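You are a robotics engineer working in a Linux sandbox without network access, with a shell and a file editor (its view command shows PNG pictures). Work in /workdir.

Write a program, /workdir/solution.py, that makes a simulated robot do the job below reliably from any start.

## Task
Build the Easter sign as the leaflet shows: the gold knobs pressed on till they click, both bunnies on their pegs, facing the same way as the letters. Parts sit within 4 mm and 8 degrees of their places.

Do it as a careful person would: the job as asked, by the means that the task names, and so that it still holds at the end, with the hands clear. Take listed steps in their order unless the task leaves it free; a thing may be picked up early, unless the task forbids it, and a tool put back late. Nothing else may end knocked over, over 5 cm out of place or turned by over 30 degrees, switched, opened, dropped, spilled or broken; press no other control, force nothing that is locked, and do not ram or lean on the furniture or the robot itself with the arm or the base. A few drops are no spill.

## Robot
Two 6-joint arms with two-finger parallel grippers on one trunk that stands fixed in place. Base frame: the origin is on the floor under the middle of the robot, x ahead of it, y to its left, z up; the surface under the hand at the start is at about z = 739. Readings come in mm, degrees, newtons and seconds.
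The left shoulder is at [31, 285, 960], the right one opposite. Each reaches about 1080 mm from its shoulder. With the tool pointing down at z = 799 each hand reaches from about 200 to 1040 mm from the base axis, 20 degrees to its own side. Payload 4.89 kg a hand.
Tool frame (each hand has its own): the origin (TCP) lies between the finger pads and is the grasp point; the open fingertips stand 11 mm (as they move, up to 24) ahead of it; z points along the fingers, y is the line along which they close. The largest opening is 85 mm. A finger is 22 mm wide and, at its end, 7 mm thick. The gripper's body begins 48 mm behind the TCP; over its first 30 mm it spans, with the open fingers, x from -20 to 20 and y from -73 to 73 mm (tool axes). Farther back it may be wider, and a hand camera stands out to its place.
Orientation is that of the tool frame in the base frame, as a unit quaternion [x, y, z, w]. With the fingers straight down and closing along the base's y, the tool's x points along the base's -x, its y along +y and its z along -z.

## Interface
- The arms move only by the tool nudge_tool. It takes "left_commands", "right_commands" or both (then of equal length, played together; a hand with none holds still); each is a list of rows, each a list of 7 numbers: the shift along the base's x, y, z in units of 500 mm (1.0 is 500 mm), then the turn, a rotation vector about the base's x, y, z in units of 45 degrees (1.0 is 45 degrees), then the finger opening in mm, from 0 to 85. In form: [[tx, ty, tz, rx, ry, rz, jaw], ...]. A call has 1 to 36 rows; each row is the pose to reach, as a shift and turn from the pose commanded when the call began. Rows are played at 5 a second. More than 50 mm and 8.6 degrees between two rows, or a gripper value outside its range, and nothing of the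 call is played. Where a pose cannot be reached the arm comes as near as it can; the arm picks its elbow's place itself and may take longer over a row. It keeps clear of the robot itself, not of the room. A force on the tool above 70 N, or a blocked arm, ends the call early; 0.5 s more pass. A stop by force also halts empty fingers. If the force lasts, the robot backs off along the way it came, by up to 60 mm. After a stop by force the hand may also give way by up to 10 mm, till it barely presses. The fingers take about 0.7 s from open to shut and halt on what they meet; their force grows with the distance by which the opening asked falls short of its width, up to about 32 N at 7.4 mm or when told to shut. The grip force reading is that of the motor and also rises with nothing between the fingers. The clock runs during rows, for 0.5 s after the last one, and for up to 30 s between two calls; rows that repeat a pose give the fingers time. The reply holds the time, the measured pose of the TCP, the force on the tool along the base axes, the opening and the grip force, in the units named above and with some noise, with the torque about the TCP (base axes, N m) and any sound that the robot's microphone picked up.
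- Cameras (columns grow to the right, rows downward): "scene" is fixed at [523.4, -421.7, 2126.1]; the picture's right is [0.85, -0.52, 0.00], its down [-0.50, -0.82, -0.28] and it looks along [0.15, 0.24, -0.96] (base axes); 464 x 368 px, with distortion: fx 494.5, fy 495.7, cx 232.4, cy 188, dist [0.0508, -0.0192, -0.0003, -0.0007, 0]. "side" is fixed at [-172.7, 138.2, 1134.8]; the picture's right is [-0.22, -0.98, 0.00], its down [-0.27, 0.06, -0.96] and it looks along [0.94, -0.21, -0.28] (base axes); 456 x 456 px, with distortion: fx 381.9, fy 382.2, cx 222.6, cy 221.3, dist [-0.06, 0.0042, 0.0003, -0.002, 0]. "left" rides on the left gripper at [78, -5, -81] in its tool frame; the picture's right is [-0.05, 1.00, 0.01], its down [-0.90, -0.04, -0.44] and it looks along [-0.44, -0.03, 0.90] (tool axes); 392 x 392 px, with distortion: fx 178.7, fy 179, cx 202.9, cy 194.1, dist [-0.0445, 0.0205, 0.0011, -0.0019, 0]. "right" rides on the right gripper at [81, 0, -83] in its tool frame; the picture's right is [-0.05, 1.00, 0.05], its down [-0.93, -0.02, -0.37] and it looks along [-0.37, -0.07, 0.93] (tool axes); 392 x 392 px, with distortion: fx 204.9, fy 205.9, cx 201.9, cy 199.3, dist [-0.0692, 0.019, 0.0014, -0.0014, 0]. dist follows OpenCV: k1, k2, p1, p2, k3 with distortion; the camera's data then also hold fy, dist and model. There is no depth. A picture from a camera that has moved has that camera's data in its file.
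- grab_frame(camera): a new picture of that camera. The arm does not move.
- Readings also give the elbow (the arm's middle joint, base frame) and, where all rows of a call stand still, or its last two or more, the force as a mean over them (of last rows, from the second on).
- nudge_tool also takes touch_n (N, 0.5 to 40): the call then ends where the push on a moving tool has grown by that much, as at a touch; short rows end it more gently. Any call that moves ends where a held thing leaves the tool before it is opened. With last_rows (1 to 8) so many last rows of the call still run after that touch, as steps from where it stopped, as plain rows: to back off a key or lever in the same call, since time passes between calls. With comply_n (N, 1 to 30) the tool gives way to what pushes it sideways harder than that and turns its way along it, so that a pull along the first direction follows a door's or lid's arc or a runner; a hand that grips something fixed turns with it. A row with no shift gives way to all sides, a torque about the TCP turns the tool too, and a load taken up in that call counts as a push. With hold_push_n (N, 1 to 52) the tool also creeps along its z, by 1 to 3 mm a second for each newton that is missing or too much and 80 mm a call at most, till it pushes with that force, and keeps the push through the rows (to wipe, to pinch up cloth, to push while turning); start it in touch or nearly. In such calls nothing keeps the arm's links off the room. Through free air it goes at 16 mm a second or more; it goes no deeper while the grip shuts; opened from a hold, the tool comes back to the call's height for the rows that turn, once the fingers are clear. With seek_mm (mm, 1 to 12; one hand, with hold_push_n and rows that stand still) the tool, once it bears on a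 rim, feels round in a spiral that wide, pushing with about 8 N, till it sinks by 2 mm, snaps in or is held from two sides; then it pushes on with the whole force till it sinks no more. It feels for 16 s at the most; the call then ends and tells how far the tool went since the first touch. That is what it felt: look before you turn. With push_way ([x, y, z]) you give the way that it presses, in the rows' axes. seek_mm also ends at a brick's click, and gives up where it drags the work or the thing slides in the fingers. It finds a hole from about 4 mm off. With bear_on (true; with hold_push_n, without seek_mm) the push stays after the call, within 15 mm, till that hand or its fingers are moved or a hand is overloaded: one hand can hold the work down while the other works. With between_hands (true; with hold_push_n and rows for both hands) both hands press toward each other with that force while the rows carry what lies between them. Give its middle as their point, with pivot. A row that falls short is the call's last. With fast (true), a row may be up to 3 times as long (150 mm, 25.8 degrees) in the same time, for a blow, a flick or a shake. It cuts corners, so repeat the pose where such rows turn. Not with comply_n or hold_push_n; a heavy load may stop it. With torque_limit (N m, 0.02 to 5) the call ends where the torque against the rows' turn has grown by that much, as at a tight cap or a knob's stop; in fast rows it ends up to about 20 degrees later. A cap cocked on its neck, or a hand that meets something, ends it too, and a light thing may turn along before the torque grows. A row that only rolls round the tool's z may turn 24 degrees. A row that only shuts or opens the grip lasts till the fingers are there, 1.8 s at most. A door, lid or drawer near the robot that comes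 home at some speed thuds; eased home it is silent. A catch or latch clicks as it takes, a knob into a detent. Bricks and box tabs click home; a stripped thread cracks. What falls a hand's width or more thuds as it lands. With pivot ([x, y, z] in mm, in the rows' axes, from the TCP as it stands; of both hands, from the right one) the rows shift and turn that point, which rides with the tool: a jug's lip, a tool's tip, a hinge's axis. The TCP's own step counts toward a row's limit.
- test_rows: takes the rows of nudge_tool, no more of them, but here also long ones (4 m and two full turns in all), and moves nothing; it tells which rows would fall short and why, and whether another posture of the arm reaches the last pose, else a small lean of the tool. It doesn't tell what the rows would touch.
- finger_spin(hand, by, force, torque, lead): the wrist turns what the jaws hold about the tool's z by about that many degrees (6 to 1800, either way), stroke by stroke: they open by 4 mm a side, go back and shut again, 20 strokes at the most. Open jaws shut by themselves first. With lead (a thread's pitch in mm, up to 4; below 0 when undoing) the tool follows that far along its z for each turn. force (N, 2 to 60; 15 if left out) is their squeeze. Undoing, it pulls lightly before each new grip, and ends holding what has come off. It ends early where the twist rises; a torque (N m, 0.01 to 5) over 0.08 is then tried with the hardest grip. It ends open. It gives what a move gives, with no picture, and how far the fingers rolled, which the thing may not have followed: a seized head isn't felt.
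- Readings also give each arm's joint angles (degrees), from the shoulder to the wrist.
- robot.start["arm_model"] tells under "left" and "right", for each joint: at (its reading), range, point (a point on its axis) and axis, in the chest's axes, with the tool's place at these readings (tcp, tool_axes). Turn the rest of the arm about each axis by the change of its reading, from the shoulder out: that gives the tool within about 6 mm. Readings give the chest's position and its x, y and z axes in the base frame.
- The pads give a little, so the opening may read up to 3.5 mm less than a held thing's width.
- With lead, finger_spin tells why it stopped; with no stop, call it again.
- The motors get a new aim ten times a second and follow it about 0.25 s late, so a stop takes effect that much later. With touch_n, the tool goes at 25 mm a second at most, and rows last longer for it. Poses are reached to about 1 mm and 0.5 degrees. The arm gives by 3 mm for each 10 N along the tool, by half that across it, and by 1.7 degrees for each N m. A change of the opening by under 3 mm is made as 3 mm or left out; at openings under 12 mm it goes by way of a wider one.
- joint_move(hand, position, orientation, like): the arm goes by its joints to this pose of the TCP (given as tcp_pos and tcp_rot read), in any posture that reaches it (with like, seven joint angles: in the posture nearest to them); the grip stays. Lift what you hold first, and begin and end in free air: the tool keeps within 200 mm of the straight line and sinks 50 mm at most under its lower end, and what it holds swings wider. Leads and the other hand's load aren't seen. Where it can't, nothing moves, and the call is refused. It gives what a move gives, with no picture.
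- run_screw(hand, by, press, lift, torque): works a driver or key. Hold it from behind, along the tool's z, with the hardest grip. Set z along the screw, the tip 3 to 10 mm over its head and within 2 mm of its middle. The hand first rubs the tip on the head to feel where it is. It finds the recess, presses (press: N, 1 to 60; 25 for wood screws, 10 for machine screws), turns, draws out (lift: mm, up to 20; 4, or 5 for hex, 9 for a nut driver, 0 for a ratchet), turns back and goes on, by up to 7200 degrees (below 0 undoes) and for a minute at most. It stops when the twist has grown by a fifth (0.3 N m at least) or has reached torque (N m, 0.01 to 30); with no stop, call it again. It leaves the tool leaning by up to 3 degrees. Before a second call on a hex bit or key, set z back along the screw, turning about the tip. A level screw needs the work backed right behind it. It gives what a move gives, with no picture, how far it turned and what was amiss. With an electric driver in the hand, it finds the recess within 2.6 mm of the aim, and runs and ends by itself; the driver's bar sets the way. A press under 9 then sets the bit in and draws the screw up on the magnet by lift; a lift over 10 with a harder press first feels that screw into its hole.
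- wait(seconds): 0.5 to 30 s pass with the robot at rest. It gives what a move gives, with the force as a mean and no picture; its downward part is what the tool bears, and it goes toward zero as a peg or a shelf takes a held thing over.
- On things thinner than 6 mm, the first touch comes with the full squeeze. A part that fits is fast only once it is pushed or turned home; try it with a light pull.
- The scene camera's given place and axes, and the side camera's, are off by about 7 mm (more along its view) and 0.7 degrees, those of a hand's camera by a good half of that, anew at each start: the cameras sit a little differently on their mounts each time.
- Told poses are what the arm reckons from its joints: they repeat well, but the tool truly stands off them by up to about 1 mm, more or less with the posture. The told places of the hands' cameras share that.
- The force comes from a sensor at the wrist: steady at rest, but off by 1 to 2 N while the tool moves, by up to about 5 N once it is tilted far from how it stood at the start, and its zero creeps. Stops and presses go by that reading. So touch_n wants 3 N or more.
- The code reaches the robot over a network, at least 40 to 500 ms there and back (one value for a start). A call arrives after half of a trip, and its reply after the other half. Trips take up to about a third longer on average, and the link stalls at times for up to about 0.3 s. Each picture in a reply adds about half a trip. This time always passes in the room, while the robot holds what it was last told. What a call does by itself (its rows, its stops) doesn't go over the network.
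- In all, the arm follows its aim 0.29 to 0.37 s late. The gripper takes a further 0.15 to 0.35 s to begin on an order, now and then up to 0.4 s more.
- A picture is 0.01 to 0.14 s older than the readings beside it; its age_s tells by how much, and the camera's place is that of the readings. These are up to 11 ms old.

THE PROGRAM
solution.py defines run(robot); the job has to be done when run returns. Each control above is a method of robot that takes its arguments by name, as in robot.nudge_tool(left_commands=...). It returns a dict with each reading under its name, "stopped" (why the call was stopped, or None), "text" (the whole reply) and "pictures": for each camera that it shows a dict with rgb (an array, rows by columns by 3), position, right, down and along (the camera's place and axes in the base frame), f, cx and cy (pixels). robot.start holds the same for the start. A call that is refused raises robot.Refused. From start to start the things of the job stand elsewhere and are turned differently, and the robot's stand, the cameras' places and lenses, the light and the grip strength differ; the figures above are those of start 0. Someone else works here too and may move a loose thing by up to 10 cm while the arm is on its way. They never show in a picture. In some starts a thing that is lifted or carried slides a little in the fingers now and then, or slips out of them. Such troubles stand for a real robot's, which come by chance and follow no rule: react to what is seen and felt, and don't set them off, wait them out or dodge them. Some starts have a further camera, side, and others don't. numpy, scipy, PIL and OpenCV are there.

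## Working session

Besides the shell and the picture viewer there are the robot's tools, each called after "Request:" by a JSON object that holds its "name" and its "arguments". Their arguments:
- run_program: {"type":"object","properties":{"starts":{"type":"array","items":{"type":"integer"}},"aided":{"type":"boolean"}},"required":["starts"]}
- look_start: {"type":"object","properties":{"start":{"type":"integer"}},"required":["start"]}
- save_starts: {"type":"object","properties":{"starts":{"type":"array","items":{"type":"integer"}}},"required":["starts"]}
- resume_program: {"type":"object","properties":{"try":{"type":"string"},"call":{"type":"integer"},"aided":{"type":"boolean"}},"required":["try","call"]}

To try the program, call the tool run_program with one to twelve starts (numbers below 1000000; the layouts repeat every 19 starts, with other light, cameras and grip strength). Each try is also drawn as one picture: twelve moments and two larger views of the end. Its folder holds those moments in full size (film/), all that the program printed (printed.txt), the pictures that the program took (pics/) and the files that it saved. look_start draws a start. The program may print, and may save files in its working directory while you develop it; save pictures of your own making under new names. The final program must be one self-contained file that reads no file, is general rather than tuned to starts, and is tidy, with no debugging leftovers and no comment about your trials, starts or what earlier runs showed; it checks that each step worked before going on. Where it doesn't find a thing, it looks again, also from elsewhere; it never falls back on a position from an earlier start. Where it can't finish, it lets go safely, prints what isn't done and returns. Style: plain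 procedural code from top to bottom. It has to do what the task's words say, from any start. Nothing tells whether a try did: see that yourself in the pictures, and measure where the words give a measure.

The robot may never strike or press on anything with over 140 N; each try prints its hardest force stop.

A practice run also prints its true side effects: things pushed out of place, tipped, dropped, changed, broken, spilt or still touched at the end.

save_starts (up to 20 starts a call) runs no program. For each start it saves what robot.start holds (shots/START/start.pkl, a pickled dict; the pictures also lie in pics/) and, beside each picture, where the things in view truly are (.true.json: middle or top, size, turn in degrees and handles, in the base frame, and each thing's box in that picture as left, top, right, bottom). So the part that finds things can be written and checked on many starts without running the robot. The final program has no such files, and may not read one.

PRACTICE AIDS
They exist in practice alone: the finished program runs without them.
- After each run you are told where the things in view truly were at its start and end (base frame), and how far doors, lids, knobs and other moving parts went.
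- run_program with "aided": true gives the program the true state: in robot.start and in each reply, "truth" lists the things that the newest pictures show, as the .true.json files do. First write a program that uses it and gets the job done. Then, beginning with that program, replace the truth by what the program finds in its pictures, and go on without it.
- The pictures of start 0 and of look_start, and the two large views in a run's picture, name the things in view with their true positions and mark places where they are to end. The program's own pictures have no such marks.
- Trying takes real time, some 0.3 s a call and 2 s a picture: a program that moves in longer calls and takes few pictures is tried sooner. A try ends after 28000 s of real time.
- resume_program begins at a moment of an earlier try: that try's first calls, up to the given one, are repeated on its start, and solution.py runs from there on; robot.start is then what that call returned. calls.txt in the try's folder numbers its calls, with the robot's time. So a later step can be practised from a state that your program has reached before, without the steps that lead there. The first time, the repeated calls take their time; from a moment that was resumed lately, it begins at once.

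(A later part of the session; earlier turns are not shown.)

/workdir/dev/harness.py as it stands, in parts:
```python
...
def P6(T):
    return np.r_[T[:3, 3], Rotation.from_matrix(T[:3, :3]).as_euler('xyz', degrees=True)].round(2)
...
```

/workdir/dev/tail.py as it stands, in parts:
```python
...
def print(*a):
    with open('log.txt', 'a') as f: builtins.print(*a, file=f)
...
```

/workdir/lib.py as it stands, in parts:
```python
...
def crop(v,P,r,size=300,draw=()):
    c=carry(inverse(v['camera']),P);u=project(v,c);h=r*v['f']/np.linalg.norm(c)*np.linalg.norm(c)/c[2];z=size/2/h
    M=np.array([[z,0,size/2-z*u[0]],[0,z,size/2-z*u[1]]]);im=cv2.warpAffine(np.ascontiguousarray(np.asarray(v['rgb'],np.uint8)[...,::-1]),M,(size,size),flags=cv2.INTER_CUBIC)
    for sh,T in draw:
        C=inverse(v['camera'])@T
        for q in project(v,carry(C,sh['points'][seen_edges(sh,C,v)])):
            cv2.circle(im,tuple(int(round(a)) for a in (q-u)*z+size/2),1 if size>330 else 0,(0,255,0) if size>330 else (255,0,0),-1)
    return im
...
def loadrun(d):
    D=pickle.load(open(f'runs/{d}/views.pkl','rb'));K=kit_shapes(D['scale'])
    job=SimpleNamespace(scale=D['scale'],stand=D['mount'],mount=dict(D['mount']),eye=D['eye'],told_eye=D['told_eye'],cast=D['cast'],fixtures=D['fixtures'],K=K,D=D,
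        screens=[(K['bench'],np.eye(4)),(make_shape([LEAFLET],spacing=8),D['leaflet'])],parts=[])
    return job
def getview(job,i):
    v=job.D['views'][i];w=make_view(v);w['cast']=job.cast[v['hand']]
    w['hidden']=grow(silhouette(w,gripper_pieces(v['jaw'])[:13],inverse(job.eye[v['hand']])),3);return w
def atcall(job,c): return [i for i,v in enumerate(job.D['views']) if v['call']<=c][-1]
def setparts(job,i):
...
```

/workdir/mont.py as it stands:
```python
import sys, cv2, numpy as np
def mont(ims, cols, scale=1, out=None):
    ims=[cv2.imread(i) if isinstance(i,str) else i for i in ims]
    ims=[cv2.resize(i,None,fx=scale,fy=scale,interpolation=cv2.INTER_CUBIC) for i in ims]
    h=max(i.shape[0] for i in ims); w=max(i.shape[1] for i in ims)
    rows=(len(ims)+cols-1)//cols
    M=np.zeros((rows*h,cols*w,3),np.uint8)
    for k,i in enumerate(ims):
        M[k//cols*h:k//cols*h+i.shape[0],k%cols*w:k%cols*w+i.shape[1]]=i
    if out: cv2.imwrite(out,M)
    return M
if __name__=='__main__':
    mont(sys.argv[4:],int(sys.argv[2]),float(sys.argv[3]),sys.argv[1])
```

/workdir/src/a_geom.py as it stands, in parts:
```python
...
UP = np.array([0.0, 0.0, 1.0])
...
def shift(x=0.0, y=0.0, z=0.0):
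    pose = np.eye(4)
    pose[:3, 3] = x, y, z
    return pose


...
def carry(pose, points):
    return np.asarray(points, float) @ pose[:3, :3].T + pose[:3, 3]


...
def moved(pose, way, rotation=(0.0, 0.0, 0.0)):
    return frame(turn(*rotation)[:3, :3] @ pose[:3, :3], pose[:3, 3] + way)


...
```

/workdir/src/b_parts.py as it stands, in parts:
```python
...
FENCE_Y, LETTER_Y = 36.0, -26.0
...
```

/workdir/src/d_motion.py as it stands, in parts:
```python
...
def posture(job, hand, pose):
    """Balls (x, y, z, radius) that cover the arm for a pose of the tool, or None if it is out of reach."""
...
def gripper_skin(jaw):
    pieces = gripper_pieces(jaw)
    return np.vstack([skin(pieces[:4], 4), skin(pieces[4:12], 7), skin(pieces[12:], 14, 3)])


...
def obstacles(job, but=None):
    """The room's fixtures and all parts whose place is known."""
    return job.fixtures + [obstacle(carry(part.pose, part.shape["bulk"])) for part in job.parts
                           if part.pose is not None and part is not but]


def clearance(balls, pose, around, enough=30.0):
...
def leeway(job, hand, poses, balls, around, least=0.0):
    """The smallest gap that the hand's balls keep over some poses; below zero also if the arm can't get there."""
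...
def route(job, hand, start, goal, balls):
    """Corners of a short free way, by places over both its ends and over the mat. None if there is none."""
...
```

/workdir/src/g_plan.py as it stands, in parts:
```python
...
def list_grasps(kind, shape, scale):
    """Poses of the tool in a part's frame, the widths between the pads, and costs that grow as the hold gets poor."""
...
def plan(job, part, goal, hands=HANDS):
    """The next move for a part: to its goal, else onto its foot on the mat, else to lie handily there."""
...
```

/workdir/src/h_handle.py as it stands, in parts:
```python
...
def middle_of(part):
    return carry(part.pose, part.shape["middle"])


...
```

```bash
cd /workdir && cat src/h_handle.py src/i_run.py; cat build.py dev/harness.py dev/tail.py
```

```text
# ---------------------------------------------------------------- keeping track of parts

def middle_of(part):
    return carry(part.pose, part.shape["middle"])


def look_closely(job, point, hand=None, yaws=(-55, 55), distance=150.0, slant=0.45):
    """Pictures of a point from different sides."""
    hand = hand or HANDS[int(point[0] > 0)]
    views = []
    for yaw in yaws:
        pose = vantage(job, hand, point, yaw, distance, slant)
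        if pose is not None:
            travel(job, hand, pose)
            if job.jaw[hand] < 85:
                drive(job, hand, [], jaw=85, rest=0)
            views.append(photograph(job, hand))
    return views


def look_at(job, part, hand=None):
    """Close pictures of a part; of the rail from end to end, of a loose knob from all round."""
    if part.kind == "rail":
        return [view for x, yaw in ((-100, -30), (0, 0), (100, 30))
                for view in look_closely(job, carry(part.pose, (x, 0, 4)), hand, [yaw])]
    if part.kind == "knob" and part.pose[2, 3] < 40:
        return look_closely(job, middle_of(part), hand, (-135, -45, 45, 135), 115, 0.8)
    if part.kind == "picket":
        return look_closely(job, middle_of(part), hand, (-60, 35), 165, 0.65)
    return look_closely(job, middle_of(part), hand)


def missing(job):
    return [part for part in job.parts if part.pose is None and part.hand is None]


def find_missing(job):
    """Looks for lost parts where they were last glimpsed, then over the whole table from new angles."""
    for k, (offset, yaw) in enumerate((((0, 0), 0), ((70, 60), 60), ((-40, -50), -60))):
        for part in missing(job) * 2:
            if part.pose is None and part.hint is not None:
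                hint, part.hint = part.hint, None
                review(job, look_closely(job, hint, None, (yaw - 80, yaw, yaw + 80), 190), tumbled=True)
        if missing(job):
            review(job, [view for hand in HANDS for view in survey(job, hand, offset, yaw)], tumbled=k > 0)


def locate(job, part, hand=None):
    """Measures a part from close by. True if it is about where it was thought to be."""
    before = middle_of(part)
    review(job, look_at(job, part, hand), part)
    found = part.pose is not None and np.linalg.norm(middle_of(part) - before) < 15
    find_missing(job)
    return found and part.pose is not None


def shows_unmoved(job, part, views):
    """False if the views that should show the part don't."""
    views = showing(screened(job, views, part), part.shape, part.pose, least=0.2)
    pose = fit(part.shape, part.pose, views, [0.5] * 6)
    print("   still", part.name, len(views), round(edge_score(part.shape, pose, views), 2), np.round(apart(pose, part.pose), 1))  # DEV
    return not views or edge_score(part.shape, pose, views) > (0.27 if part.kind == "bunny" else 0.42)


# ---------------------------------------------------------------- picking and putting

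def rise(job, hand, by, stride=10.0):
    drive(job, hand, [moved(tool(job, hand), by * UP)], stride=stride, rest=0)


def holding(job, part):
    return opening(job, part.hand) > max(2, part.width / 3)


def bring(job, part, corners, **manner):
    """Moves a held part, and raises if it has left the fingers."""
    drive(job, part.hand, corners, **manner)
    if not holding(job, part):
        raise RuntimeError("the %s has left the fingers" % part.name)


def let_go(job, hand, jaw):
    """Opens the fingers and draws them straight up."""
    drive(job, hand, [], jaw=jaw, rest=0)
    for part in job.parts:
        if part.hand == hand:
            part.pose, part.hand = tool(job, hand) @ part.held, None
    rise(job, hand, 60)


def pick(job, part, move, wary):
    """Takes a part and lifts it clear. True if the fingers closed on it."""
    hand, pose = move.hand, move.start @ move.grasp
    above = carry(part.pose, part.shape["corners"])[:, 2].max() + 45 - pose[2, 3]
    drive(job, hand, [], jaw=move.jaws[0], rest=0)
    travel(job, hand, moved(pose, above * UP))
    if wary and not shows_unmoved(job, part, [photograph(job, hand)]):
        return False
    if not drive(job, hand, [pose], stride=5, touch_n=6):
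        rise(job, hand, 1.2)
    there = tool(job, hand)[2, 3] < pose[2, 3] + 4 and (not wary or shows_unmoved(job, part, [photograph(job, hand)]))
    if there:
        drive(job, hand, [], jaw=0, rest=0)
    print("   gap", round(opening(job, hand) - move.width, 1), force(job, hand), P6(inverse(pose) @ tool(job, hand)))  # DEV
    if not there or not max(2, move.width - 5) < opening(job, hand) < move.width + 3:
        let_go(job, hand, move.jaws[0])
        return False
    way, rotation = difference(np.eye(4), inverse(tool(job, hand)) @ pose)
    part.held = shift(way[0], 0, way[2]) @ turn(y=rotation[1]) @ inverse(move.grasp)
    part.pose, part.hand, part.width = None, hand, opening(job, hand)
    bring(job, part, [moved(pose, 40 * UP)], stride=6)
    return True


def check_hold(job, part, felt=False):
    """Measures anew where the part sits between the pads; felt tells that a touch has just settled its height.

    One picture says little about distance, so a shift along the line of sight counts only where it is plain.
    """
    views = screened(job, [photograph(job, part.hand)], part)
    wrist = views[0]["tool"]
    believed = wrist @ part.held
    middle = carry(part.held, part.shape["middle"])
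    unsure = wrist[2, :3] if felt else middle - job.eye[part.hand][:3, 3]
    about = wrist @ shift(*middle) @ turn(y=np.degrees(np.arctan2(unsure[0], unsure[2])))
    angles = (0,) if part.kind == "knob" else (0, -7, 7)

    def best_fit(starts, depth, swing):
        poses = [fit(part.shape, about @ shift(x, 0, z) @ turn(y=angle) @ inverse(about) @ believed, views,
                     [1, 0.3, depth, 0.1, swing, 0.1], about=about) for x, z, angle in starts]
        return max(((edge_score(part.shape, pose, views) - 0.008 * sum(apart(pose, believed)), pose) for pose in poses),
                   key=lambda item: item[0])

    plain = best_fit([(x, 0, 0) for x in (0, -3, 3, -6, 6)], 0, 0)
    free = best_fit(itertools.product((0, -5, 5), (0,) if felt else (0, -6, 6), angles), 1.5 * (not felt), len(angles) > 1)
    way, angle = apart(plain[1] @ shift(*part.shape["middle"]), free[1] @ shift(*part.shape["middle"]))
    score, pose = free if free[0] > plain[0] + 0.04 and (way > 4 or angle > 2.5) else plain
    print("   hold", len(LOG) - 1, [(round(float(s), 2), P6(inverse(wrist @ shift(*middle)) @ p @ inverse(part.held) @ shift(*middle))[[0, 1, 2, 4]].round(1).tolist()) for s, p in (plain, free)], score == free[0])  # DEV
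    if score > 0.35:
        part.held = inverse(wrist) @ pose


def over(part, pose, height):
    """The tool's pose that holds the part at some height over a pose."""
    return moved(pose @ inverse(part.held), height * UP)


def height_over(job, part, pose):
    return tool(job, part.hand)[2, 3] - over(part, pose, 0)[2, 3]


def set_down(job, part, pose, jaw):
    travel(job, part.hand, over(part, pose, 22))
    check_hold(job, part)
    bring(job, part, [over(part, pose, 16), over(part, pose, -15)], stride=3, touch_n=4)
    let_go(job, part.hand, jaw)


def insert(job, part, goal):
    """Lowers the held part into its seat, feeling for it where the part lands on the rim. True once it is in."""
    hand, entry = part.hand, ENTRY.get(part.kind, SLOT_DEPTH) * job.scale
    travel(job, hand, over(part, goal, entry + 22))
    bring(job, part, [over(part, goal, entry + 8)], stride=5, touch_n=6)
    check_hold(job, part)
    across = unit(tool(job, hand)[:3, 1] * (1, 1, 0))
    pattern = [(0, 0), (0, 0), (2, 0), (-2, 0), (0, 1.8), (0, -1.8), (4, 0), (-4, 0), (6.5, 0), (-6.5, 0)]
    offsets = [x * np.cross(UP, across) + y * across for x, y in pattern]
    centre, k = goal, 0
    while k < len(offsets):
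        aim = moved(centre, offsets[k])
        bring(job, part, [over(part, aim, entry + 5), over(part, aim, -10)], stride=3, touch_n=7)
        short = height_over(job, part, goal)
        print("   short", k, P6(inverse(goal) @ tool(job, hand) @ part.held), force(job, hand))  # DEV
        if 2.5 < short < entry - 5 and part.kind != "knob" and short < 10:
            bring(job, part, [over(part, aim, -15)], stride=2, touch_n=20)
            short = height_over(job, part, goal)
            print("   firm", short)  # DEV
        if short < 5:
            return True
        if short < entry - 20:
            centre, entry, k = aim, short, 0
        rise(job, hand, max(6.0, entry + 6 - short), 4)
        if k == 0 and abs(short - entry) < 9:
            part.held = moved(part.held, tool(job, hand)[2, :3] * (entry - short))
            check_hold(job, part, felt=True)
        k += 1
    return False


def push_home(job, hand):
    """Presses straight down, harder and harder, till there is a click."""
    for newtons in (20, 35, 52):
        drive(job, hand, [], rest=5, hold_push_n=newtons, push_way=[0, 0, -1])
        print("   push", newtons, P6(tool(job, hand)), force(job, hand))  # DEV
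        if any(sound in job.reply["text"] for sound in ("snap", "click")):
            return True
    return False


def press_knob(job, part, hand):
    """Presses a knob that sits on its dowel with the closed fingertips. True if it clicked."""
    top = middle_of(part) + 11 * job.scale * UP
    poses = [shift(*top) @ pointing(bearing(job, hand, top), tilt) @ shift(z=-tip_reach(0)) for tilt in (0, 8, 15)]
    pose = next((pose for pose in poses if posture(job, hand, moved(pose, 60 * UP)) is not None), poses[-1])
    travel(job, hand, moved(pose, 50 * UP))
    drive(job, hand, [], jaw=0, rest=0)
    drive(job, hand, [moved(pose, -6 * UP)], stride=5, touch_n=5)
    clicked = "snap" in job.reply["text"] or push_home(job, hand)
    rise(job, hand, 50)
    return clicked


def put_aside(job, part):
    """Sets a held part down on a clear spot of the mat."""
    pose = levelled(part.shape, tool(job, part.hand) @ part.held)
    balls, around = gripper_skin(min(85, round(part.width + 12))), obstacles(job)
    for spot in set_downs(job, part, pose, (0, -30, 30, -90, 90, 180)):
        if leeway(job, part.hand, [over(part, spot, height) for height in (6, 60)], balls, around) > 0:
            set_down(job, part, spot, part.width + 12)
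            return
    raise RuntimeError("no room to set the %s down" % part.name)


def recover(job):
    """Leaves the hands empty and raised; a part that is still held is lowered till it rests on something."""
    for part in job.parts:
        hand = part.hand
        if hand:
            drive(job, hand, [])
            if holding(job, part):
                drive(job, hand, [moved(tool(job, hand), -(tool(job, hand)[2, 3] + 25) * UP)], stride=5, touch_n=4)
                let_go(job, hand, part.width + 12)
            else:
                part.hint, part.hand = tool(job, hand)[:3, 3] * (1, 1, 0), None
                rise(job, hand, max(0.0, 150 - tool(job, hand)[2, 3]))


# ---------------------------------------------------------------- the job

def is_at(part, goal):
    """Whether the part sits at a place, with a margin against the task's 4 mm and 8 degrees."""
    if part.pose is None:
        return False
    count = SYMMETRY.get(part.kind, 1)
    turned = 0 if part.kind == "knob" else min(apart(part.pose @ turn(z=360 * k / count), goal)[1] for k in range(count))
    return np.linalg.norm(middle_of(part) - carry(goal, part.shape["middle"])) < 3 and turned < 6.5


def list_steps(job, letters, bunnies):
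    """The leaflet's steps, each a list of places with the name of the part that goes there."""
    def place(name, x, y, z, yaw=0.0):
        return SimpleNamespace(name=name, goal=shift(*np.multiply((x, y, z), job.scale)) @ turn(z=yaw), tries=0)

    return [[place("post", x, FENCE_Y, -SLOT_DEPTH) for x in POST_X],
            [place("rail", 0, FENCE_Y, RAIL_Z)],
            [place("knob", x, FENCE_Y, KNOB_Z) for x in POST_X],
            [place("picket", x, FENCE_Y, -SLOT_DEPTH) for x in PICKET_X],
            [place(name, x, LETTER_Y, -SLOT_DEPTH) for name, x in zip(letters, LETTER_X)],
            [place(name, *peg, BUNNY_YAW) for name, peg in zip(bunnies, PEGS)]]


def vacant(job, places):
    return [place for place in places if not any(part.place is place for part in job.parts)]


def choose(job, places):
    """The place to fill next, a part for it and its first move. Parts that are hard to get at wait for the others."""
    options = []
    for place in places:
        loose = [part for part in job.parts if part.name == place.name and part.place is None and part.pose is not None]
        for part in sorted(loose, key=lambda part: apart(part.pose, place.goal)[0]):
            move = plan(job, part, place.goal)
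            options.append((move.cost if move else 999, place.tries, place, part, move))
            if move and move.cost < 60 and place.tries < 3:
                return options[-1][2:]
    return min(options, key=lambda option: option[0] + 30 * option[1])[2:]


def install(job, place, part, hand):
    """One try at bringing a part to its place, or nearer to it. The part counts as placed once pictures show that."""
    if not locate(job, part, hand):
        return
    clicked = False
    if not is_at(part, place.goal):
        move = plan(job, part, place.goal, (hand,) if hand else HANDS)
        if move is None:
            raise RuntimeError("no way to grasp the %s" % part.name)
        print(part.name, move.hand, round(move.cost), move.final, P6(part.pose), "#", len(LOG))  # DEV
        hand = move.hand
        if not pick(job, part, move, wary=part.misses % 3 < 2):
            part.misses += 1
            return
        if not move.final:
            set_down(job, part, move.end, move.jaws[1])
            return
        if not insert(job, part, move.end):
            put_aside(job, part)
            raise RuntimeError("the %s didn't go in" % part.name)
        clicked = part.kind == "knob" and ("snap" in job.reply["text"] or push_home(job, hand))
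        let_go(job, hand, move.jaws[1])
        locate(job, part, hand)
        print("   =>", part.pose is not None and P6(inverse(move.end) @ part.pose), is_at(part, place.goal))  # DEV
    if part.kind == "knob" and not clicked and is_at(part, place.goal):
        press_knob(job, part, hand or HANDS[int(place.goal[0, 3] > 0)])
        locate(job, part)
    if is_at(part, place.goal):
        part.place = place


def inspect(job):
    """Looks the sign over; a part that has left its place counts as loose again."""
    views = [view for x, yaws in ((-110, (-50, 20)), (110, (-20, 50)))
             for view in look_closely(job, np.array([x, 0.0, 30.0]), None, yaws, 170, 0.7)]
    for part in job.parts:
        if part.place and not shows_unmoved(job, part, views):
            place, part.place = part.place, None
            locate(job, part)
            if is_at(part, place.goal):
                part.place = place


def build(job):
    """Fills the places step by step, until a last look finds none empty or one of them can't be filled."""
    checked = True
    while True:
        try:
            find_missing(job)
            places = next((vacant(job, step) for step in job.steps if vacant(job, step)), None)
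            if not places and not checked:
                checked = True
                inspect(job)
                continue
            if not places or missing(job) or max(place.tries for place in places) > 12:
                return
            place, part, move = choose(job, places)
            place.tries, checked = place.tries + 1, False
            install(job, place, part, move and move.hand)
        except (RuntimeError, job.robot.Refused) as trouble:
            print("Trouble:", trouble)
            recover(job)
            job.troubles += 1
            if job.troubles > 20:
                return


def run(robot):
    job = new_job(robot)
    try:
        views = get_acquainted(job)
        job.steps = list_steps(job, *read_leaflet(job, views))
        review(job, views)
        build(job)
        park(job, job.busy)
    except (RuntimeError, robot.Refused) as trouble:
        print("Stopped:", trouble)
    left = [place.name for step in job.steps for place in vacant(job, step)]
    print("The sign is built." if job.steps and not left else "Not done: " + (", ".join(left) or "the whole sign"))
import glob,sys
s=''.join(open(f).read() for f in sorted(glob.glob('/workdir/src/*.py')))
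if 'final' in sys.argv: s=''.join(l for l in s.splitlines(True) if '# DEV' not in l)
else: s+=open('/workdir/dev/harness.py').read()+open('/workdir/dev/tail.py').read()+''.join(open('/workdir/dev/'+f).read() for f in sys.argv[1:])
compile(s,'solution.py','exec');open('/workdir/solution.py','w').write(s);print(len(s.splitlines()),'lines')


# ---- dev harness
import pickle, time, traceback
np.set_printoptions(precision=2, suppress=True, linewidth=220)
LOG, VIEWS = [], []
class Tap:
    def __init__(s, robot):
        s.r = robot; s.start = robot.start; s.Refused = robot.Refused; s.truth = robot.start.get('truth')
        LOG.append(('start', {}, robot.start))
    def __getattr__(s, name):
        def call(**kw):
            r = getattr(s.r, name)(**kw)
            LOG.append((name, kw, r))
            s.truth = r.get('truth') or s.truth
            extra = [l for l in r['text'].split('\n') if not l.startswith(('left_', 'right_', 'chest', 'time_s', 'taken', 'left joints', 'right joints', 'stops so far', 'hardest'))]
            if extra: print('   #%d' % (len(LOG) - 1), ' | '.join(extra).replace("; the commanded pose now lies on the row's line, as far along as the tool got",'').replace('the force on the tool changed by as much as was asked','touch')[:260])
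            return r
        return call
def P6(T):
    return np.r_[T[:3, 3], Rotation.from_matrix(T[:3, :3]).as_euler('xyz', degrees=True)].round(2)
def slim(view):
    return {k: v for k, v in view.items() if k in ('rgb','position','right','down','along','f','fy','cx','cy','dist','hand','jaw','tool','camera','tag','truth','told_eye')}

_run, _new_job, _photograph = run, new_job, photograph
JOB = []
import builtins
def print(*a):
    with open('log.txt', 'a') as f: builtins.print(*a, file=f)
    if str(a[0]).startswith(('END', 'Trace', 'Not done', 'Stopped', 'The sign')): builtins.print(*a)
def new_job(robot):
    JOB.append(_new_job(robot)); return JOB[0]
def photograph(job, hand):
    v = _photograph(job, hand); s = slim(v); s.update(call=len(LOG) - 1, tag='', truth=job.robot.truth,
        parts=[(p.name, p.kind, p.pose, p.hand, p.held) for p in job.parts]); VIEWS.append(s); return v
def run(robot):
    t0 = time.time()
    try: _run(Tap(robot))
    except Exception: print('Trace', [(f.name, f.lineno) for f in traceback.extract_tb(__import__('sys').exc_info()[2])][2:], traceback.format_exc().splitlines()[-1])
    job = JOB[0]; print('END calls', len(LOG), 'pics', len(VIEWS), 'robot time', job.reply['time_s'], 'real', round(time.time() - t0))
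    pickle.dump(dict(views=VIEWS, mount=job.stand, eye=job.eye, told_eye=job.told_eye, scale=job.scale, cast=job.cast, fixtures=job.fixtures,
        leaflet=job.screens and job.screens[1][1], texts=[(n, {k: v for k, v in kw.items() if 'commands' not in k}, r['text']) for n, kw, r in LOG]), open('views.pkl', 'wb'))
```

```bash
cd /workdir && cat lib.py sm.py mkres.py lg.sh ed.py; ls runs | tail -12; ls runs/014_start2
```

```text
import glob,pickle,time,sys
for _f in sorted(glob.glob('/workdir/src/*.py'))+['/workdir/dev/harness.py']:
    exec(compile(open(_f).read(),_f,'exec'))
from mont import mont
def loadviews(path):
    D=pickle.load(open(path,'rb'));V=[]
    for v in D['views']:
        w=make_view(v);w['camera']=v['camera']
        if 'hand' in v: w['hidden']=grow(silhouette(w,gripper_pieces(v['jaw'])[:13],inverse(D['eye'][v['hand']])),3)
        V.append(w)
    return D,V
def crop(v,P,r,size=300,draw=()):
    c=carry(inverse(v['camera']),P);u=project(v,c);h=r*v['f']/np.linalg.norm(c)*np.linalg.norm(c)/c[2];z=size/2/h
    M=np.array([[z,0,size/2-z*u[0]],[0,z,size/2-z*u[1]]]);im=cv2.warpAffine(np.ascontiguousarray(np.asarray(v['rgb'],np.uint8)[...,::-1]),M,(size,size),flags=cv2.INTER_CUBIC)
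    for sh,T in draw:
        C=inverse(v['camera'])@T
        for q in project(v,carry(C,sh['points'][seen_edges(sh,C,v)])):
            cv2.circle(im,tuple(int(round(a)) for a in (q-u)*z+size/2),1 if size>330 else 0,(0,255,0) if size>330 else (255,0,0),-1)
    return im
KIND=dict(pink='E',yellow='A',green='S',blue='T',purple='E',orange='R',black='bunny',beige='bunny',post='post',rail='rail',picket='picket')
def trueposes(D,s,K):
    from tr import truth
    out=[]
    for t in (truth(s).values() if isinstance(s,int) else s):
        n=[k for k in KIND if k in t['name']][0];h='left' if t['centre'][1]>inverse(D['mount']['left'])[1,3] else 'right'
        T=D['mount'][h]@shift(*t['centre'])@turn(z=t['yaw']-86*(KIND[n]=='bunny'))@shift(*-K[KIND[n]]['middle'])
        out.append((n,T,t['tilt']))
    return out
def loadrun(d):
    D=pickle.load(open(f'runs/{d}/views.pkl','rb'));K=kit_shapes(D['scale'])
    job=SimpleNamespace(scale=D['scale'],stand=D['mount'],mount=dict(D['mount']),eye=D['eye'],told_eye=D['told_eye'],cast=D['cast'],fixtures=D['fixtures'],K=K,D=D,
        screens=[(K['bench'],np.eye(4)),(make_shape([LEAFLET],spacing=8),D['leaflet'])],parts=[])
    return job
def getview(job,i):
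    v=job.D['views'][i];w=make_view(v);w['cast']=job.cast[v['hand']]
    w['hidden']=grow(silhouette(w,gripper_pieces(v['jaw'])[:13],inverse(job.eye[v['hand']])),3);return w
def atcall(job,c): return [i for i,v in enumerate(job.D['views']) if v['call']<=c][-1]
def setparts(job,i):
    job.parts=[SimpleNamespace(name=n,kind=k,colour=c[2],shape=job.K[k],pose=P,hand=h,held=H,place=None,hint=None,misses=0,width=0) for (n,k,P,h,H),c in zip(job.D['views'][i]['parts'],KIT)];return job.parts
# compact summary of run logs
import sys,re,glob
for d in sorted(sum([glob.glob('/workdir/runs/'+a+'*') for a in sys.argv[1:]],[])):
    print('==',d.split('/')[-1]);cur=''
    for l in open(d+'/log.txt'):
        l=re.sub(r'\s+',' ',l).strip().replace('[ ','[').replace(' ]',']');w=l.split()
        show=False
        if re.search(r'(left|right) \d+ (True|False) \[',l): cur=w[0]+'#'+w[-1];continue
        if w[0]=='still': show=float(re.search(r' \d (\S+) \[',l)[1])<(.33 if 'bunny' in l else .5) and ' 0 0.0 ' not in l
        elif w[0]=='refit': show=float(re.search(r'(True|False) (\S+)',l)[2])<(.53 if 'True' in l else .36)
        elif w[0]=='gap': show=abs(float(w[1]))>1.2
        elif w[0]=='hold':
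            r=eval(l[l.index('['):l.rindex(']')+1]);show=w[-1]=='True' or abs(r[0][1][0])>1.5 or r[0][0]<.3
        elif w[0]=='short': show=w[1]!='0' or float(w[4])>4 or float(w[4])<-2.5
        elif w[0]=='=>': show=w[-1]!='True'
        elif w[0]=='push': show=w[1]=='52'
        elif w[0]=='search': show=float(re.search(r' (0\.\d+) ',l)[1])<.55 or int(w[-1])>90
        elif w[0][0]=='#': show=not(l.endswith('touch') and 'heard' not in l or l.endswith('heard: snap'))
        else: show=True
        if show: print(' ',cur,l[:130].replace('; the commanded pose is now the measured one',''))
# mkres.py RUN CALL [extra dev files]: solution.py that rebuilds the job state at that call and runs body(job)
import base64,os
from lib import *
job=loadrun(sys.argv[1]);i=atcall(job,int(sys.argv[2]));D=job.D
k=min(i+1,len(D['views'])-1)
S=dict(stand=job.stand,eye=job.eye,told_eye=job.told_eye,scale=job.scale,cast=job.cast,fixtures=job.fixtures,leaflet=D['leaflet'],parts=D['views'][k]['parts'],busy=D['views'][i]['hand'])
print('resume at call',D['views'][i]['call'])
open('dev/res.py','w').write('''
import base64
def body(job):
    build(job); park(job, job.busy); print('END left', [p.name for s in job.steps for p in vacant(job, s)])
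def _run(robot):
    S = pickle.loads(base64.b64decode(%r)); P = S.pop('parts'); K = kit_shapes(S['scale'])
    job = SimpleNamespace(robot=robot, reply=robot.start, mount=dict(S['stand']), troubles=0, **S); JOB.append(job)
    job.screens = [(K['bench'], np.eye(4)), (make_shape([LEAFLET], spacing=8), job.leaflet)]
    job.jaw = {h: min(85., opening(job, h)) for h in HANDS}; job.aim = {h: told_tool(job, h) for h in HANDS}
    job.grasps = {k: list_grasps(k, K[k], job.scale) for k in GRIPS}
    job.parts = [SimpleNamespace(name=n, kind=k, colour=c[2], shape=K[k], pose=T, hand=None, held=None, place=None, hint=None, misses=0, width=0) for (n, k, T, h, H), c in zip(P, KIT)]
    job.steps = list_steps(job, ['pink E','yellow A','green S','blue T','purple E','orange R'], ['black bunny','beige bunny'])
    for pl in sum(job.steps, []):
        for p in job.parts:
            if p.name == pl.name and is_at(p, pl.goal): p.place = pl
    body(job)
'''%base64.b64encode(pickle.dumps(S)))
os.system('python3 build.py res.py '+' '.join(sys.argv[3:]))
cut -c1-${W:-170} /workdir/runs/$1/log.txt | tr -s ' ' | grep -v 'touch$' | sed -e 's/\[ /[/g' -e 's/ \]/]/g' -e 's/; the commanded pose is now the measured one//'
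def sub(f,a,b,n=1):
    p='/workdir/'+f if '/' in f else [x for x in __import__('glob').glob('/workdir/src/'+f+'*.py')][0]
    s=open(p).read()
    assert s.count(a)>=1,('missing',f,a[:60])
    assert n==0 or s.count(a)==n,('count',s.count(a),f,a[:60])
    open(p,'w').write(s.replace(a,b))
def func(f,name,text):
    import re,glob
    p=glob.glob('/workdir/src/'+f+'*.py')[0];s=open(p).read()
    m=re.search(r'^def '+name+r'\(.*?(?=^\n\n|\Z)',s,re.S|re.M);assert m,name
    open(p,'w').write(s[:m.start()]+text.strip('\n')+'\n'+s[m.end():] if text else s[:m.start()].rstrip('\n')+'\n'+s[m.end():])
011_start8
011_start9
012_start6
013_start6
014_start0
014_start11
014_start15
014_start2
014_start3
014_start5
014_start6
014_start8
calls.txt
film
film.png
log.txt
pics
printed.txt
solution.py
views.pkl
```

```bash
cd /workdir && export OMP_NUM_THREADS=1 OPENBLAS_NUM_THREADS=1 && cat > t16.py <<'E'
from lib import *
import re
for d,c in (('014_start2',160),('014_start11',180),('014_start5',423)):
    job=loadrun(d);i=atcall(job,c);setparts(job,i);v=job.D['views'][i];h=v['hand']
    print(d,h,v['call'],P6(v['tool']))
    for cc in range(c-2,c+3):
        if cc<len(job.D['texts']):
            t=job.D['texts'][cc][2]; print('  ',cc,job.D['texts'][cc][0],[l for l in t.split('\n') if h in l and ('joint' in l or 'tcp_pos' in l)])
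    around=obstacles(job)
    for r in (0,12,30,60,100,150,220):
        P=moved(v['tool'],r*UP);print('   rise',r,posture(job,h,P) is not None,round(leeway(job,h,[P],gripper_skin(85),around),1))
E
python3 t16.py
```

```text
014_start2 left 159 [-59.38 102.82  41.08 171.8   -9.12  70.75]
   158 nudge_tool ['left_tcp_pos: [882.0, 189.9, 818.9]', 'left_joint angles: [3.8, 55.0, 0.0, 59.4, 122.0, 80.3, 170.1]', "left joints allow a turn about the tool's z of: [340.0, 0.0]"]
   159 grab_frame []
   160 nudge_tool ['left_tcp_pos: [882.0, 189.9, 818.8]', 'left_joint angles: [3.8, 55.0, 0.0, 59.4, 122.0, 80.3, 170.1]', "left joints allow a turn about the tool's z of: [340.0, 0.0]"]
   rise 0 False -99.0
   rise 12 False -99.0
   rise 30 False -99.0
   rise 60 False -99.0
   rise 100 False -99.0
   rise 150 False -99.0
   rise 220 False -99.0
014_start11 left 179 [ -14.92 -209.87   17.82 -179.82   -0.04   44.99]
   178 nudge_tool ['left_tcp_pos: [589.2, -28.9, 790.3]', 'left_joint angles: [29.2, 40.9, 0.0, 88.4, 129.3, 90.1, 170.1]', "left joints allow a turn about the tool's z of: [340.0, 0.0]"]
   179 grab_frame []
   180 nudge_tool ['left_tcp_pos: [589.2, -29.0, 790.3]', 'left_joint angles: [29.2, 40.9, 0.0, 88.4, 129.3, 90.1, 170.1]', "left joints allow a turn about the tool's z of: [340.0, 0.0]"]
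   rise 0 False -99.0
   rise 12 False -99.0
   rise 30 False -99.0
   rise 60 False -99.0
   rise 100 False -99.0
   rise 150 False -99.0
   rise 220 False -99.0
014_start5 right 422 [251.87 135.48  50.99 179.9    0.07 -35.09]
   421 nudge_tool ['right_tcp_pos: [795.3, -395.7, 817.6]', 'right_joint angles: [-8.7, 43.4, 0.0, 78.9, 122.2, 89.8, -60.1]', "right joints allow a turn about the tool's z of: [230.0, -110.0]"]
   422 grab_frame []
   423 nudge_tool ['right_tcp_pos: [795.3, -395.7, 817.7]', 'right_joint angles: [-8.7, 43.4, 0.0, 78.9, 122.2, 89.8, -60.0]', "right joints allow a turn about the tool's z of: [230.0, -110.0]"]
   424 nudge_tool ['right_tcp_pos: [793.6, -415.8, 817.7]', 'right_joint angles: [-10.2, 43.0, 0.0, 79.6, 122.8, 90.0, 48.5]', "right joints allow a turn about the tool's z of: [120.0, -220.0]"]
   425 nudge_tool ['right_tcp_pos: [793.7, -415.8, 817.7]', 'right_joint angles: [-10.2, 43.0, 0.0, 79.6, 122.8, 90.0, 48.5]', "right joints allow a turn about the tool's z of: [120.0, -220.0]"]
   rise 0 True 17.5
   rise 12 True 23.5
   rise 30 True 30.0
   rise 60 True 30.0
   rise 100 True 30.0
   rise 150 True 30.0
   rise 220 True 30.0
```

```bash
cd /workdir && sh lg.sh 014_start5 | grep -n -A14 'knob' | sed -n 1,60p | cut -c1-150; sh lg.sh 014_start5 | grep -B6 -A4 -m1 'no free way'
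```

```text
28: refit knob True 0.65 [0.7 0.]
29:knob left 24 True [21.3 -220.58 -25.59 0. 0. 0.] # 158
30: still knob 1 0.77 [0.7 0.]
31: still knob 1 0.65 [1.8 0.1]
32- gap -0.1 [0.17 0.41 0.64] [-0.32 -0.65 0.03 0.17 -0.05 -0.02]
33- hold 167 [(0.55, [0.5, 0.0, 0.4, 0.0]), (0.6, [3.2, 0.3, -3.4, -0.0])] True
34- short 0 [1.06 0.1 12.89 -0.17 -0.02 0.14] [-0.72 0.25 0.8]
35- hold 170 [(0.57, [-2.1, -0.1, 0.0, -0.0]), (0.57, [-2.1, -0.1, 0.0, -0.0])] True
36- short 1 [0.82 0.58 1.88 -0.17 -0.01 0.16] [0.58 0.33 1.5]
37- push 20 [-130.69 38.5 87.4 -179.82 0.43 -119.95] [0.07 0.03 15.07]
38- push 35 [-130.72 38.9 87.1 -179.63 0.6 -119.95] [-1.63 -2.67 32.43]
39- push 52 [-130.73 39. 86.9 -179.59 0.85 -120.09] [-2.87 -4.82 48.45]
40: refit knob True 0.76 [3.3 59.9]
41- => [0.36 -0.35 1.83 0. 0. -60.] True
42- #185 heard: snap
43- push 20 [-130.66 37.82 106.62 179.91 0.22 -109.42] [-0.11 0.35 15.18]
44: refit knob True 0.75 [1.4 0.]
45: refit knob True 0.74 [0.9 0.]
46:knob right 16 True [159.31 -158.34 -25.32 0. 0. 0.] # 201
47: still knob 1 0.82 [0.6 0.]
48: still knob 1 0.72 [1. 0.]
49- gap 0.3 [0.35 0.56 -0.27] [-0.36 0.08 -0.56 0.04 -0.09 0.05]
50- hold 210 [(0.55, [0.8, 0.1, 0.6, -0.0]), (0.55, [3.5, 0.2, -4.2, -0.0])] False
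51- short 0 [0.32 0.26 0.33 -0.04 -0.03 0.06] [0.04 0.9 -0.6]
52: refit knob True 0.77 [0.3 90.1]
53- => [0.38 0.15 0.74 0. 0. -90.] True
54- refit picket True 0.76 [0.3 0.7]
55-picket left 15 True [-269.22 15.08 -24.47 3.2 0.05 -0.6] # 224
56- still picket 1 0.77 [0.3 0.6]
57- still picket 1 0.77 [0.2 0.6]
58- gap 0.0 [-0.11 1.38 0.98] [0.1 -0.04 0.63 -0.01 -0.3 -0.05]
59- hold 233 [(0.71, [0.0, 0.3, 0.0, 0.0]), (0.7, [-0.2, 0.3, 0.3, 0.1])] False
60- short 0 [-0.17 1.07 1.05 0.21 -0. -0.09] [-0.02 0.4 1.]
61- refit picket True 0.69 [1.1 0.3]
62- => [-0.31 -0.01 1.03 -0. 0. -0.3] True
63- refit picket True 0.74 [2.7 1.6]
64-picket left 20 True [-269.11 59.95 -24.36 3.29 0.12 -0.39] # 246
65- still picket 1 0.76 [0.2 0.7]
66- still picket 1 0.76 [0.1 0.9]
 hold 410 [(0.82, [0.1, 0.3, 0.1, 0.0]), (0.82, [-0.0, 0.3, 0.3, 0.6])] False
 short 0 [-0.1 0.29 0.03 0.07 0.06 0.06] [0.72 1.25 -0.5]
 refit orange R True 0.76 [0.7 0.1]
 => [-0.07 0.04 0.71 -0. 0. 0.16] True
 refit green S True 0.79 [0.2 0.1]
green S right 161 False [258.27 97.49 -16.08 -180. 88.17 -96.67] # 423
Trouble: no free way for the right hand
 refit green S True 0.78 [0.1 0.]
green S right 160 False [258.27 97.43 -16.08 -180. 88.17 -96.7] # 429
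Trouble: no free way for the right hand
 refit yellow A True 0.84 [0.3 0.1]
```

```bash
cd /workdir && export OMP_NUM_THREADS=1 OPENBLAS_NUM_THREADS=1 && cat > t16.py <<'E'
from lib import *
job=loadrun('014_start5');i=atcall(job,423);setparts(job,i);v=job.D['views'][i];h=v['hand']
job.grasps = {k: list_grasps(k, job.K[k], job.scale) for k in ['S']}
p=[p for p in job.parts if p.name=='green S'][0]
goal=shift(*np.multiply((-21,LETTER_Y,-14),job.scale))
m=plan(job,p,goal,('right',));print(m.cost,m.final,m.jaws,m.width,P6(m.start@m.grasp),P6(m.end),P6(job.D['leaflet']))
pose=m.start@m.grasp;around=obstacles(job)
above = carry(p.pose, p.shape["corners"])[:, 2].max() + 45 - pose[2, 3]
for r in (0,12,30,60,100,150,220):
    P=moved(pose,(r+above)*UP);print('   rise',r,posture(job,h,P) is not None,round(leeway(job,h,[P],gripper_skin(m.jaws[0]),around),1),[round(clearance(gripper_skin(m.jaws[0]),P,[o]),0) for o in job.fixtures][-1])
E
python3 t16.py
```

```text
162.6369581787381 False [24, 32] 11.950326431932394 [ 260.36  116.5    -3.18 -180.    -16.83  -96.6 ] [   0.   -199.17  -25.89    0.      0.     90.  ] [-16.21 126.22 -29.36   0.     0.    -3.63]
   rise 0 True 19.9 23.0
   rise 12 True 26.9 27.0
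   rise 30 True 30.0 30.0
   rise 60 True 30.0 30.0
   rise 100 True 30.0 30.0
   rise 150 True 30.0 30.0
   rise 220 True 30.0 30.0
```

```bash
cd /workdir && sh lg.sh 014_start3 | grep -n -A200 -m1 'refit blue T' | cut -c1-140 | sed -n 1,64p; sh lg.sh 014_start3 | grep 'search blue'
```

```text
140: refit blue T True 0.56 [5.1 7.8]
141-blue T right 172 False [244.17 50.27 36.2 -168.18 -15.2 -4.67] # 428
142- still blue T 1 0.56 [0.4 0.8]
143- still blue T 1 0.43 [0.2 1.]
144- gap 0.4 [-0.24 -5.16 -0.22] [-0.03 3.14 0.4 -1.67 -0.08 -0.8]
145- hold 436 [(0.32, [-4.1, 0.2, -3.6, 0.0]), (0.48, [-6.4, 0.2, 2.8, -7.8])] True
146- refit blue T True 0.5 [4.4 0.4]
147-blue T right 158 False [-1.24 -181.67 35.07 180. 0. -71.25] # 445
148- still blue T 1 0.69 [0.9 0.7]
149- still blue T 1 0.68 [0.6 0.3]
150- gap 0.0 [-1.15 -0.39 0.5] [0.31 -0.97 -1.82 0.18 -0.03 -0.]
151- hold 453 [(0.57, [0.5, 0.2, 0.5, 0.0]), (0.57, [0.4, 0.2, 0.6, 0.2])] False
152- refit blue T True 0.53 [0.7 0.5]
153-blue T right 158 False [0.07 -186.24 35.33 180. 0. 119.43] # 462
154- still blue T 1 0.7 [0.6 0.3]
155- still blue T 1 0.68 [0.6 0.3]
156- gap 0.0 [-0.46 -0.79 0.38] [0.32 -0.49 -0.5 0.16 -0.06 -0.33]
157- hold 470 [(0.57, [0.2, 0.3, 0.2, 0.0]), (0.57, [0.2, 0.3, 0.2, 0.4])] False
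158- refit blue T True 0.48 [1.6 0.6]
159-blue T right 158 False [-0.14 -186.19 35.87 180. 0. -60.38] # 479
160- still blue T 1 0.7 [0.4 0.3]
161- still blue T 1 0.66 [0.9 0.2]
162- gap 0.0 [-1.07 -0.48 0.77] [0.23 -0.6 -0.35 -0.17 -0.15 0.09]
163- hold 487 [(0.58, [0.4, 0.3, 0.4, 0.0]), (0.58, [-0.0, 0.2, 0.8, 0.3])] False
164- refit blue T True 0.5 [1. 0.3]
165-blue T right 158 False [-0.64 -185.96 35.52 180. 0. -60.25] # 496
166- still blue T 1 0.7 [0.9 0.3]
167- still blue T 1 0.67 [0.9 0.4]
168- gap 0.0 [-0.91 -0.22 0.34] [0.74 -0.42 -0.89 0.25 0.1 -0.04]
169- hold 504 [(0.58, [0.6, 0.2, 0.5, 0.0]), (0.58, [0.3, 0.2, 0.6, 0.7])] False
170- refit blue T True 0.5 [1.5 0.3]
171-blue T right 158 False [-0.25 -186.22 35.68 180. 0. -60.51] # 513
172- still blue T 1 0.71 [1. 0.3]
173- still blue T 1 0.69 [0.9 0.1]
174- gap 0.0 [-0.78 -0.69 0.57] [-0.03 0.26 -0.75 -0.22 -0.05 -0.11]
175- hold 521 [(0.58, [0.4, 0.2, 0.4, 0.0]), (0.58, [0.3, 0.2, 0.5, 0.2])] False
176- refit blue T True 0.51 [1.1 0.5]
177-blue T right 158 False [-0.04 -185.56 35.76 180. 0. -60.25] # 530
178- still blue T 1 0.7 [1. 0.4]
179- still blue T 1 0.67 [0.8 0.4]
180- gap 0.0 [-1.04 -0.54 0.67] [0.23 -0.04 -0.19 0.03 0.03 0.1]
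181- hold 538 [(0.57, [0.8, 0.2, 0.8, 0.0]), (0.51, [-3.0, 0.0, 3.2, 8.1])] False
182- refit blue T True 0.51 [1.4 0.1]
183-blue T right 158 False [-0.48 -186.18 35.75 180. 0. -59.72] # 547
184- still blue T 1 0.71 [0.7 0.2]
185- still blue T 1 0.66 [1. 0.2]
186- gap 0.0 [-0.91 -0.84 0.44] [0.59 -0.47 -0.53 0.02 0.01 0.06]
187- hold 555 [(0.59, [0.5, 0.2, 0.5, 0.0]), (0.58, [0.4, 0.2, 0.5, 0.2])] False
188- refit blue T True 0.51 [1. 0.4]
189-blue T right 158 False [-0.38 -185.67 35.43 180. 0. -60.67] # 569
190- still blue T 1 0.69 [1. 0.5]
191- still blue T 1 0.69 [1.2 0.4]
192- gap 0.0 [-0.72 -0.38 0.52] [0.09 0.14 -0.63 0.05 -0.09 -0.33]
193- hold 577 [(0.57, [0.5, 0.2, 0.4, 0.0]), (0.58, [0.5, 0.2, 0.4, 0.3])] False
194- refit blue T True 0.49 [1.7 0.5]
195-blue T right 158 False [-0.42 -185.72 35.72 180. 0. -60.33] # 586
196- still blue T 1 0.7 [1.3 0.5]
197- still blue T 1 0.67 [0.9 0.4]
198- gap 0.0 [-0.8 -0.43 0.17] [-0.16 -0.25 -0.94 0.07 -0.08 -0.15]
199- hold 594 [(0.58, [0.5, 0.2, 0.4, 0.0]), (0.58, [0.2, 0.2, 0.6, 0.6])] False
200- refit blue T True 0.5 [1.2 0.1]
201-blue T right 158 False [-0.12 -185.98 35.59 180. 0. -60.3] # 603
202- still blue T 1 0.7 [0.7 0.3]
203- still blue T 1 0.67 [0.5 0.2]
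 search blue T 0.55 [247.12 51.36 35.37 179.78 0.31 0.38] 65
```

```bash
cd /workdir && export OMP_NUM_THREADS=1 OPENBLAS_NUM_THREADS=1 && rm -f v/a.png && cat mont.py && cat > t17.py <<'E'
from lib import *
job=loadrun('014_start3');ims=[]
for c in (428,462):
    i=atcall(job,c);setparts(job,i+1);p=[p for p in job.parts if p.name=='blue T'][0]
    print([t for t in job.D['views'][i]['truth'] if 'blue' in t['name']], P6(p.pose))
    for k in (i-1,i,i+1):
        v=getview(job,k);ims.append(crop(v,middle_of(p),55,340,[(p.shape,p.pose)]))
cv2.imwrite('v/a.png',np.vstack([np.hstack(ims[:3]),np.hstack(ims[3:])]))
E
python3 t17.py
```

```text
import sys, cv2, numpy as np
def mont(ims, cols, scale=1, out=None):
    ims=[cv2.imread(i) if isinstance(i,str) else i for i in ims]
    ims=[cv2.resize(i,None,fx=scale,fy=scale,interpolation=cv2.INTER_CUBIC) for i in ims]
    h=max(i.shape[0] for i in ims); w=max(i.shape[1] for i in ims)
    rows=(len(ims)+cols-1)//cols
    M=np.zeros((rows*h,cols*w,3),np.uint8)
    for k,i in enumerate(ims):
        M[k//cols*h:k//cols*h+i.shape[0],k%cols*w:k%cols*w+i.shape[1]]=i
    if out: cv2.imwrite(out,M)
    return M
if __name__=='__main__':
    mont(sys.argv[4:],int(sys.argv[2]),float(sys.argv[3]),sys.argv[1])
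[{'name': 'blue letter', 'centre': [783.0, -244.0, 774.0], 'size': [32.0, 11.0, 57.0], 'yaw': 92.0, 'tilt': 0, 'foot_top_z': [745.0, 802.0]}] [ 244.17   50.27   36.2  -168.18  -15.2    -4.67]
[{'name': 'blue letter', 'centre': [536.0, -8.0, 774.0], 'size': [32.0, 11.0, 57.0], 'yaw': 32.0, 'tilt': 0, 'foot_top_z': [745.0, 802.0]}] [   0.07 -186.24   35.33  180.      0.    119.43]
```

View /workdir/v/a.png

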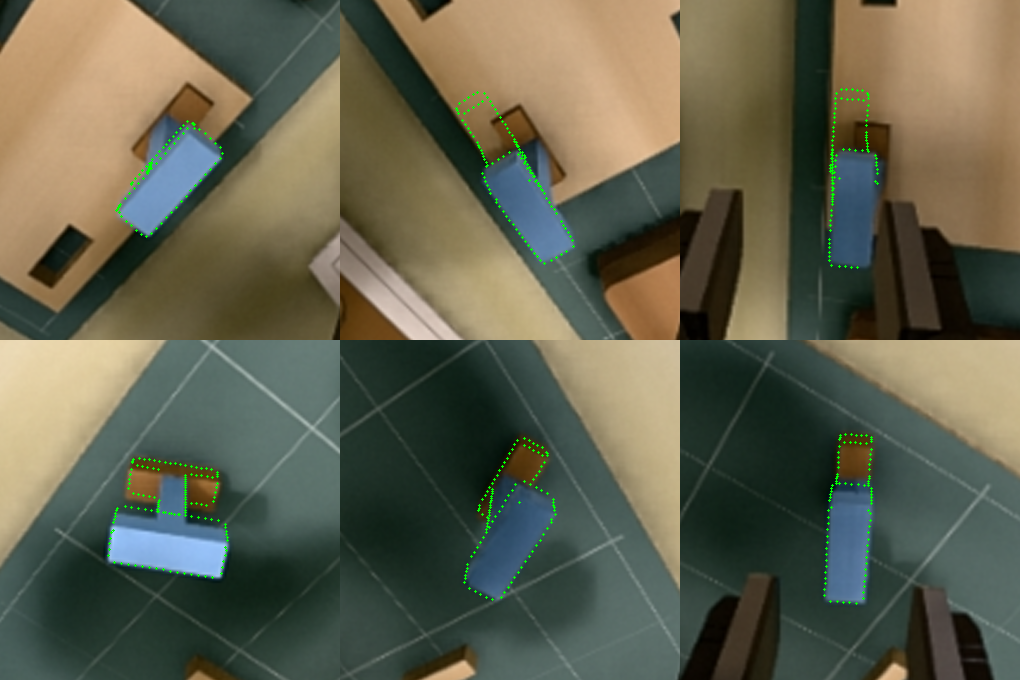

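```bash
cd /workdir && export OMP_NUM_THREADS=1 OPENBLAS_NUM_THREADS=1 && cat > t16.py <<'E'
from lib import *
job=loadrun('014_start5');i=atcall(job,423);setparts(job,i+1);v=job.D['views'][i];h=v['hand']
job.grasps = {k: list_grasps(k, job.K[k], job.scale) for k in ['S']}
p=[p for p in job.parts if p.name=='green S'][0]
goal=shift(*np.multiply((-21,LETTER_Y,-14),job.scale))
m=plan(job,p,goal,('right',));print(m.cost,m.final,m.jaws,m.width,P6(m.start@m.grasp),P6(m.end))
pose=m.start@m.grasp;around=obstacles(job)
above = carry(p.pose, p.shape["corners"])[:, 2].max() + 45 - pose[2, 3]
for r in (0,12,30,60,100,150,220):
    P=moved(pose,(r+above)*UP);print('   rise',r,posture(job,h,P) is not None,round(leeway(job,h,[P],gripper_skin(m.jaws[0]),around),1),[round(clearance(gripper_skin(m.jaws[0]),P,[o]),0) for o in job.fixtures][-1])
r=route(job,h,v['tool'],moved(pose,above*UP),gripper_skin(m.jaws[0]));print(r and [P6(x) for x in r])
E
python3 t16.py; sh lg.sh 014_start5 | grep -n 'green S' | head -12; sh lg.sh 014_start5 | tail -12
```

```text
160.68354357393187 False [24, 32] 11.950326431932394 [ 265.56  159.84    4.85 -180.    -31.83  -96.67] [   0.   -199.17  -25.89    0.      0.     60.  ]
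   rise 0 True 4.9 5.0
   rise 12 True 6.1 6.0
   rise 30 True 6.1 6.0
   rise 60 True 6.1 6.0
   rise 100 False -99.0 24.0
   rise 150 False -99.0 30.0
   rise 220 False -99.0 30.0
None
135: refit green S True 0.79 [0.2 0.1]
136:green S right 161 False [258.27 97.49 -16.08 -180. 88.17 -96.67] # 423
138: refit green S True 0.78 [0.1 0.]
139:green S right 160 False [258.27 97.43 -16.08 -180. 88.17 -96.7] # 429
162: refit green S True 0.79 [0.3 0.]
163:green S right 146 False [258.25 97.5 -16.18 -180. 88.17 -96.75] # 493
165: refit green S True 0.8 [0.1 0.]
166:green S right 147 False [258.27 97.45 -16.05 -180. 88.17 -96.7] # 499
168: refit green S True 0.8 [0.1 0.]
169:green S right 147 False [258.27 97.44 -15.98 -180. 88.17 -96.71] # 505
171: refit green S True 0.79 [0.2 0.]
172:green S right 147 False [258.22 97.52 -16.18 -180. 88.17 -96.7] # 511
Trouble: no free way for the right hand
 refit green S True 0.8 [0.1 0.]
green S right 147 False [258.24 97.46 -16.13 -180. 88.17 -96.72] # 541
Trouble: no free way for the right hand
 refit green S True 0.8 [0. 0.]
green S right 147 False [258.26 97.46 -16.09 -180. 88.17 -96.7] # 547
Trouble: no free way for the right hand
 refit green S True 0.79 [0. 0.]
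green S right 147 False [258.22 97.47 -16.1 -180. 88.17 -96.7] # 553
Trouble: no free way for the right hand
Not done: green S, black bunny, beige bunny
END calls 555 pics 176 robot time 1307.2 real 1072
```

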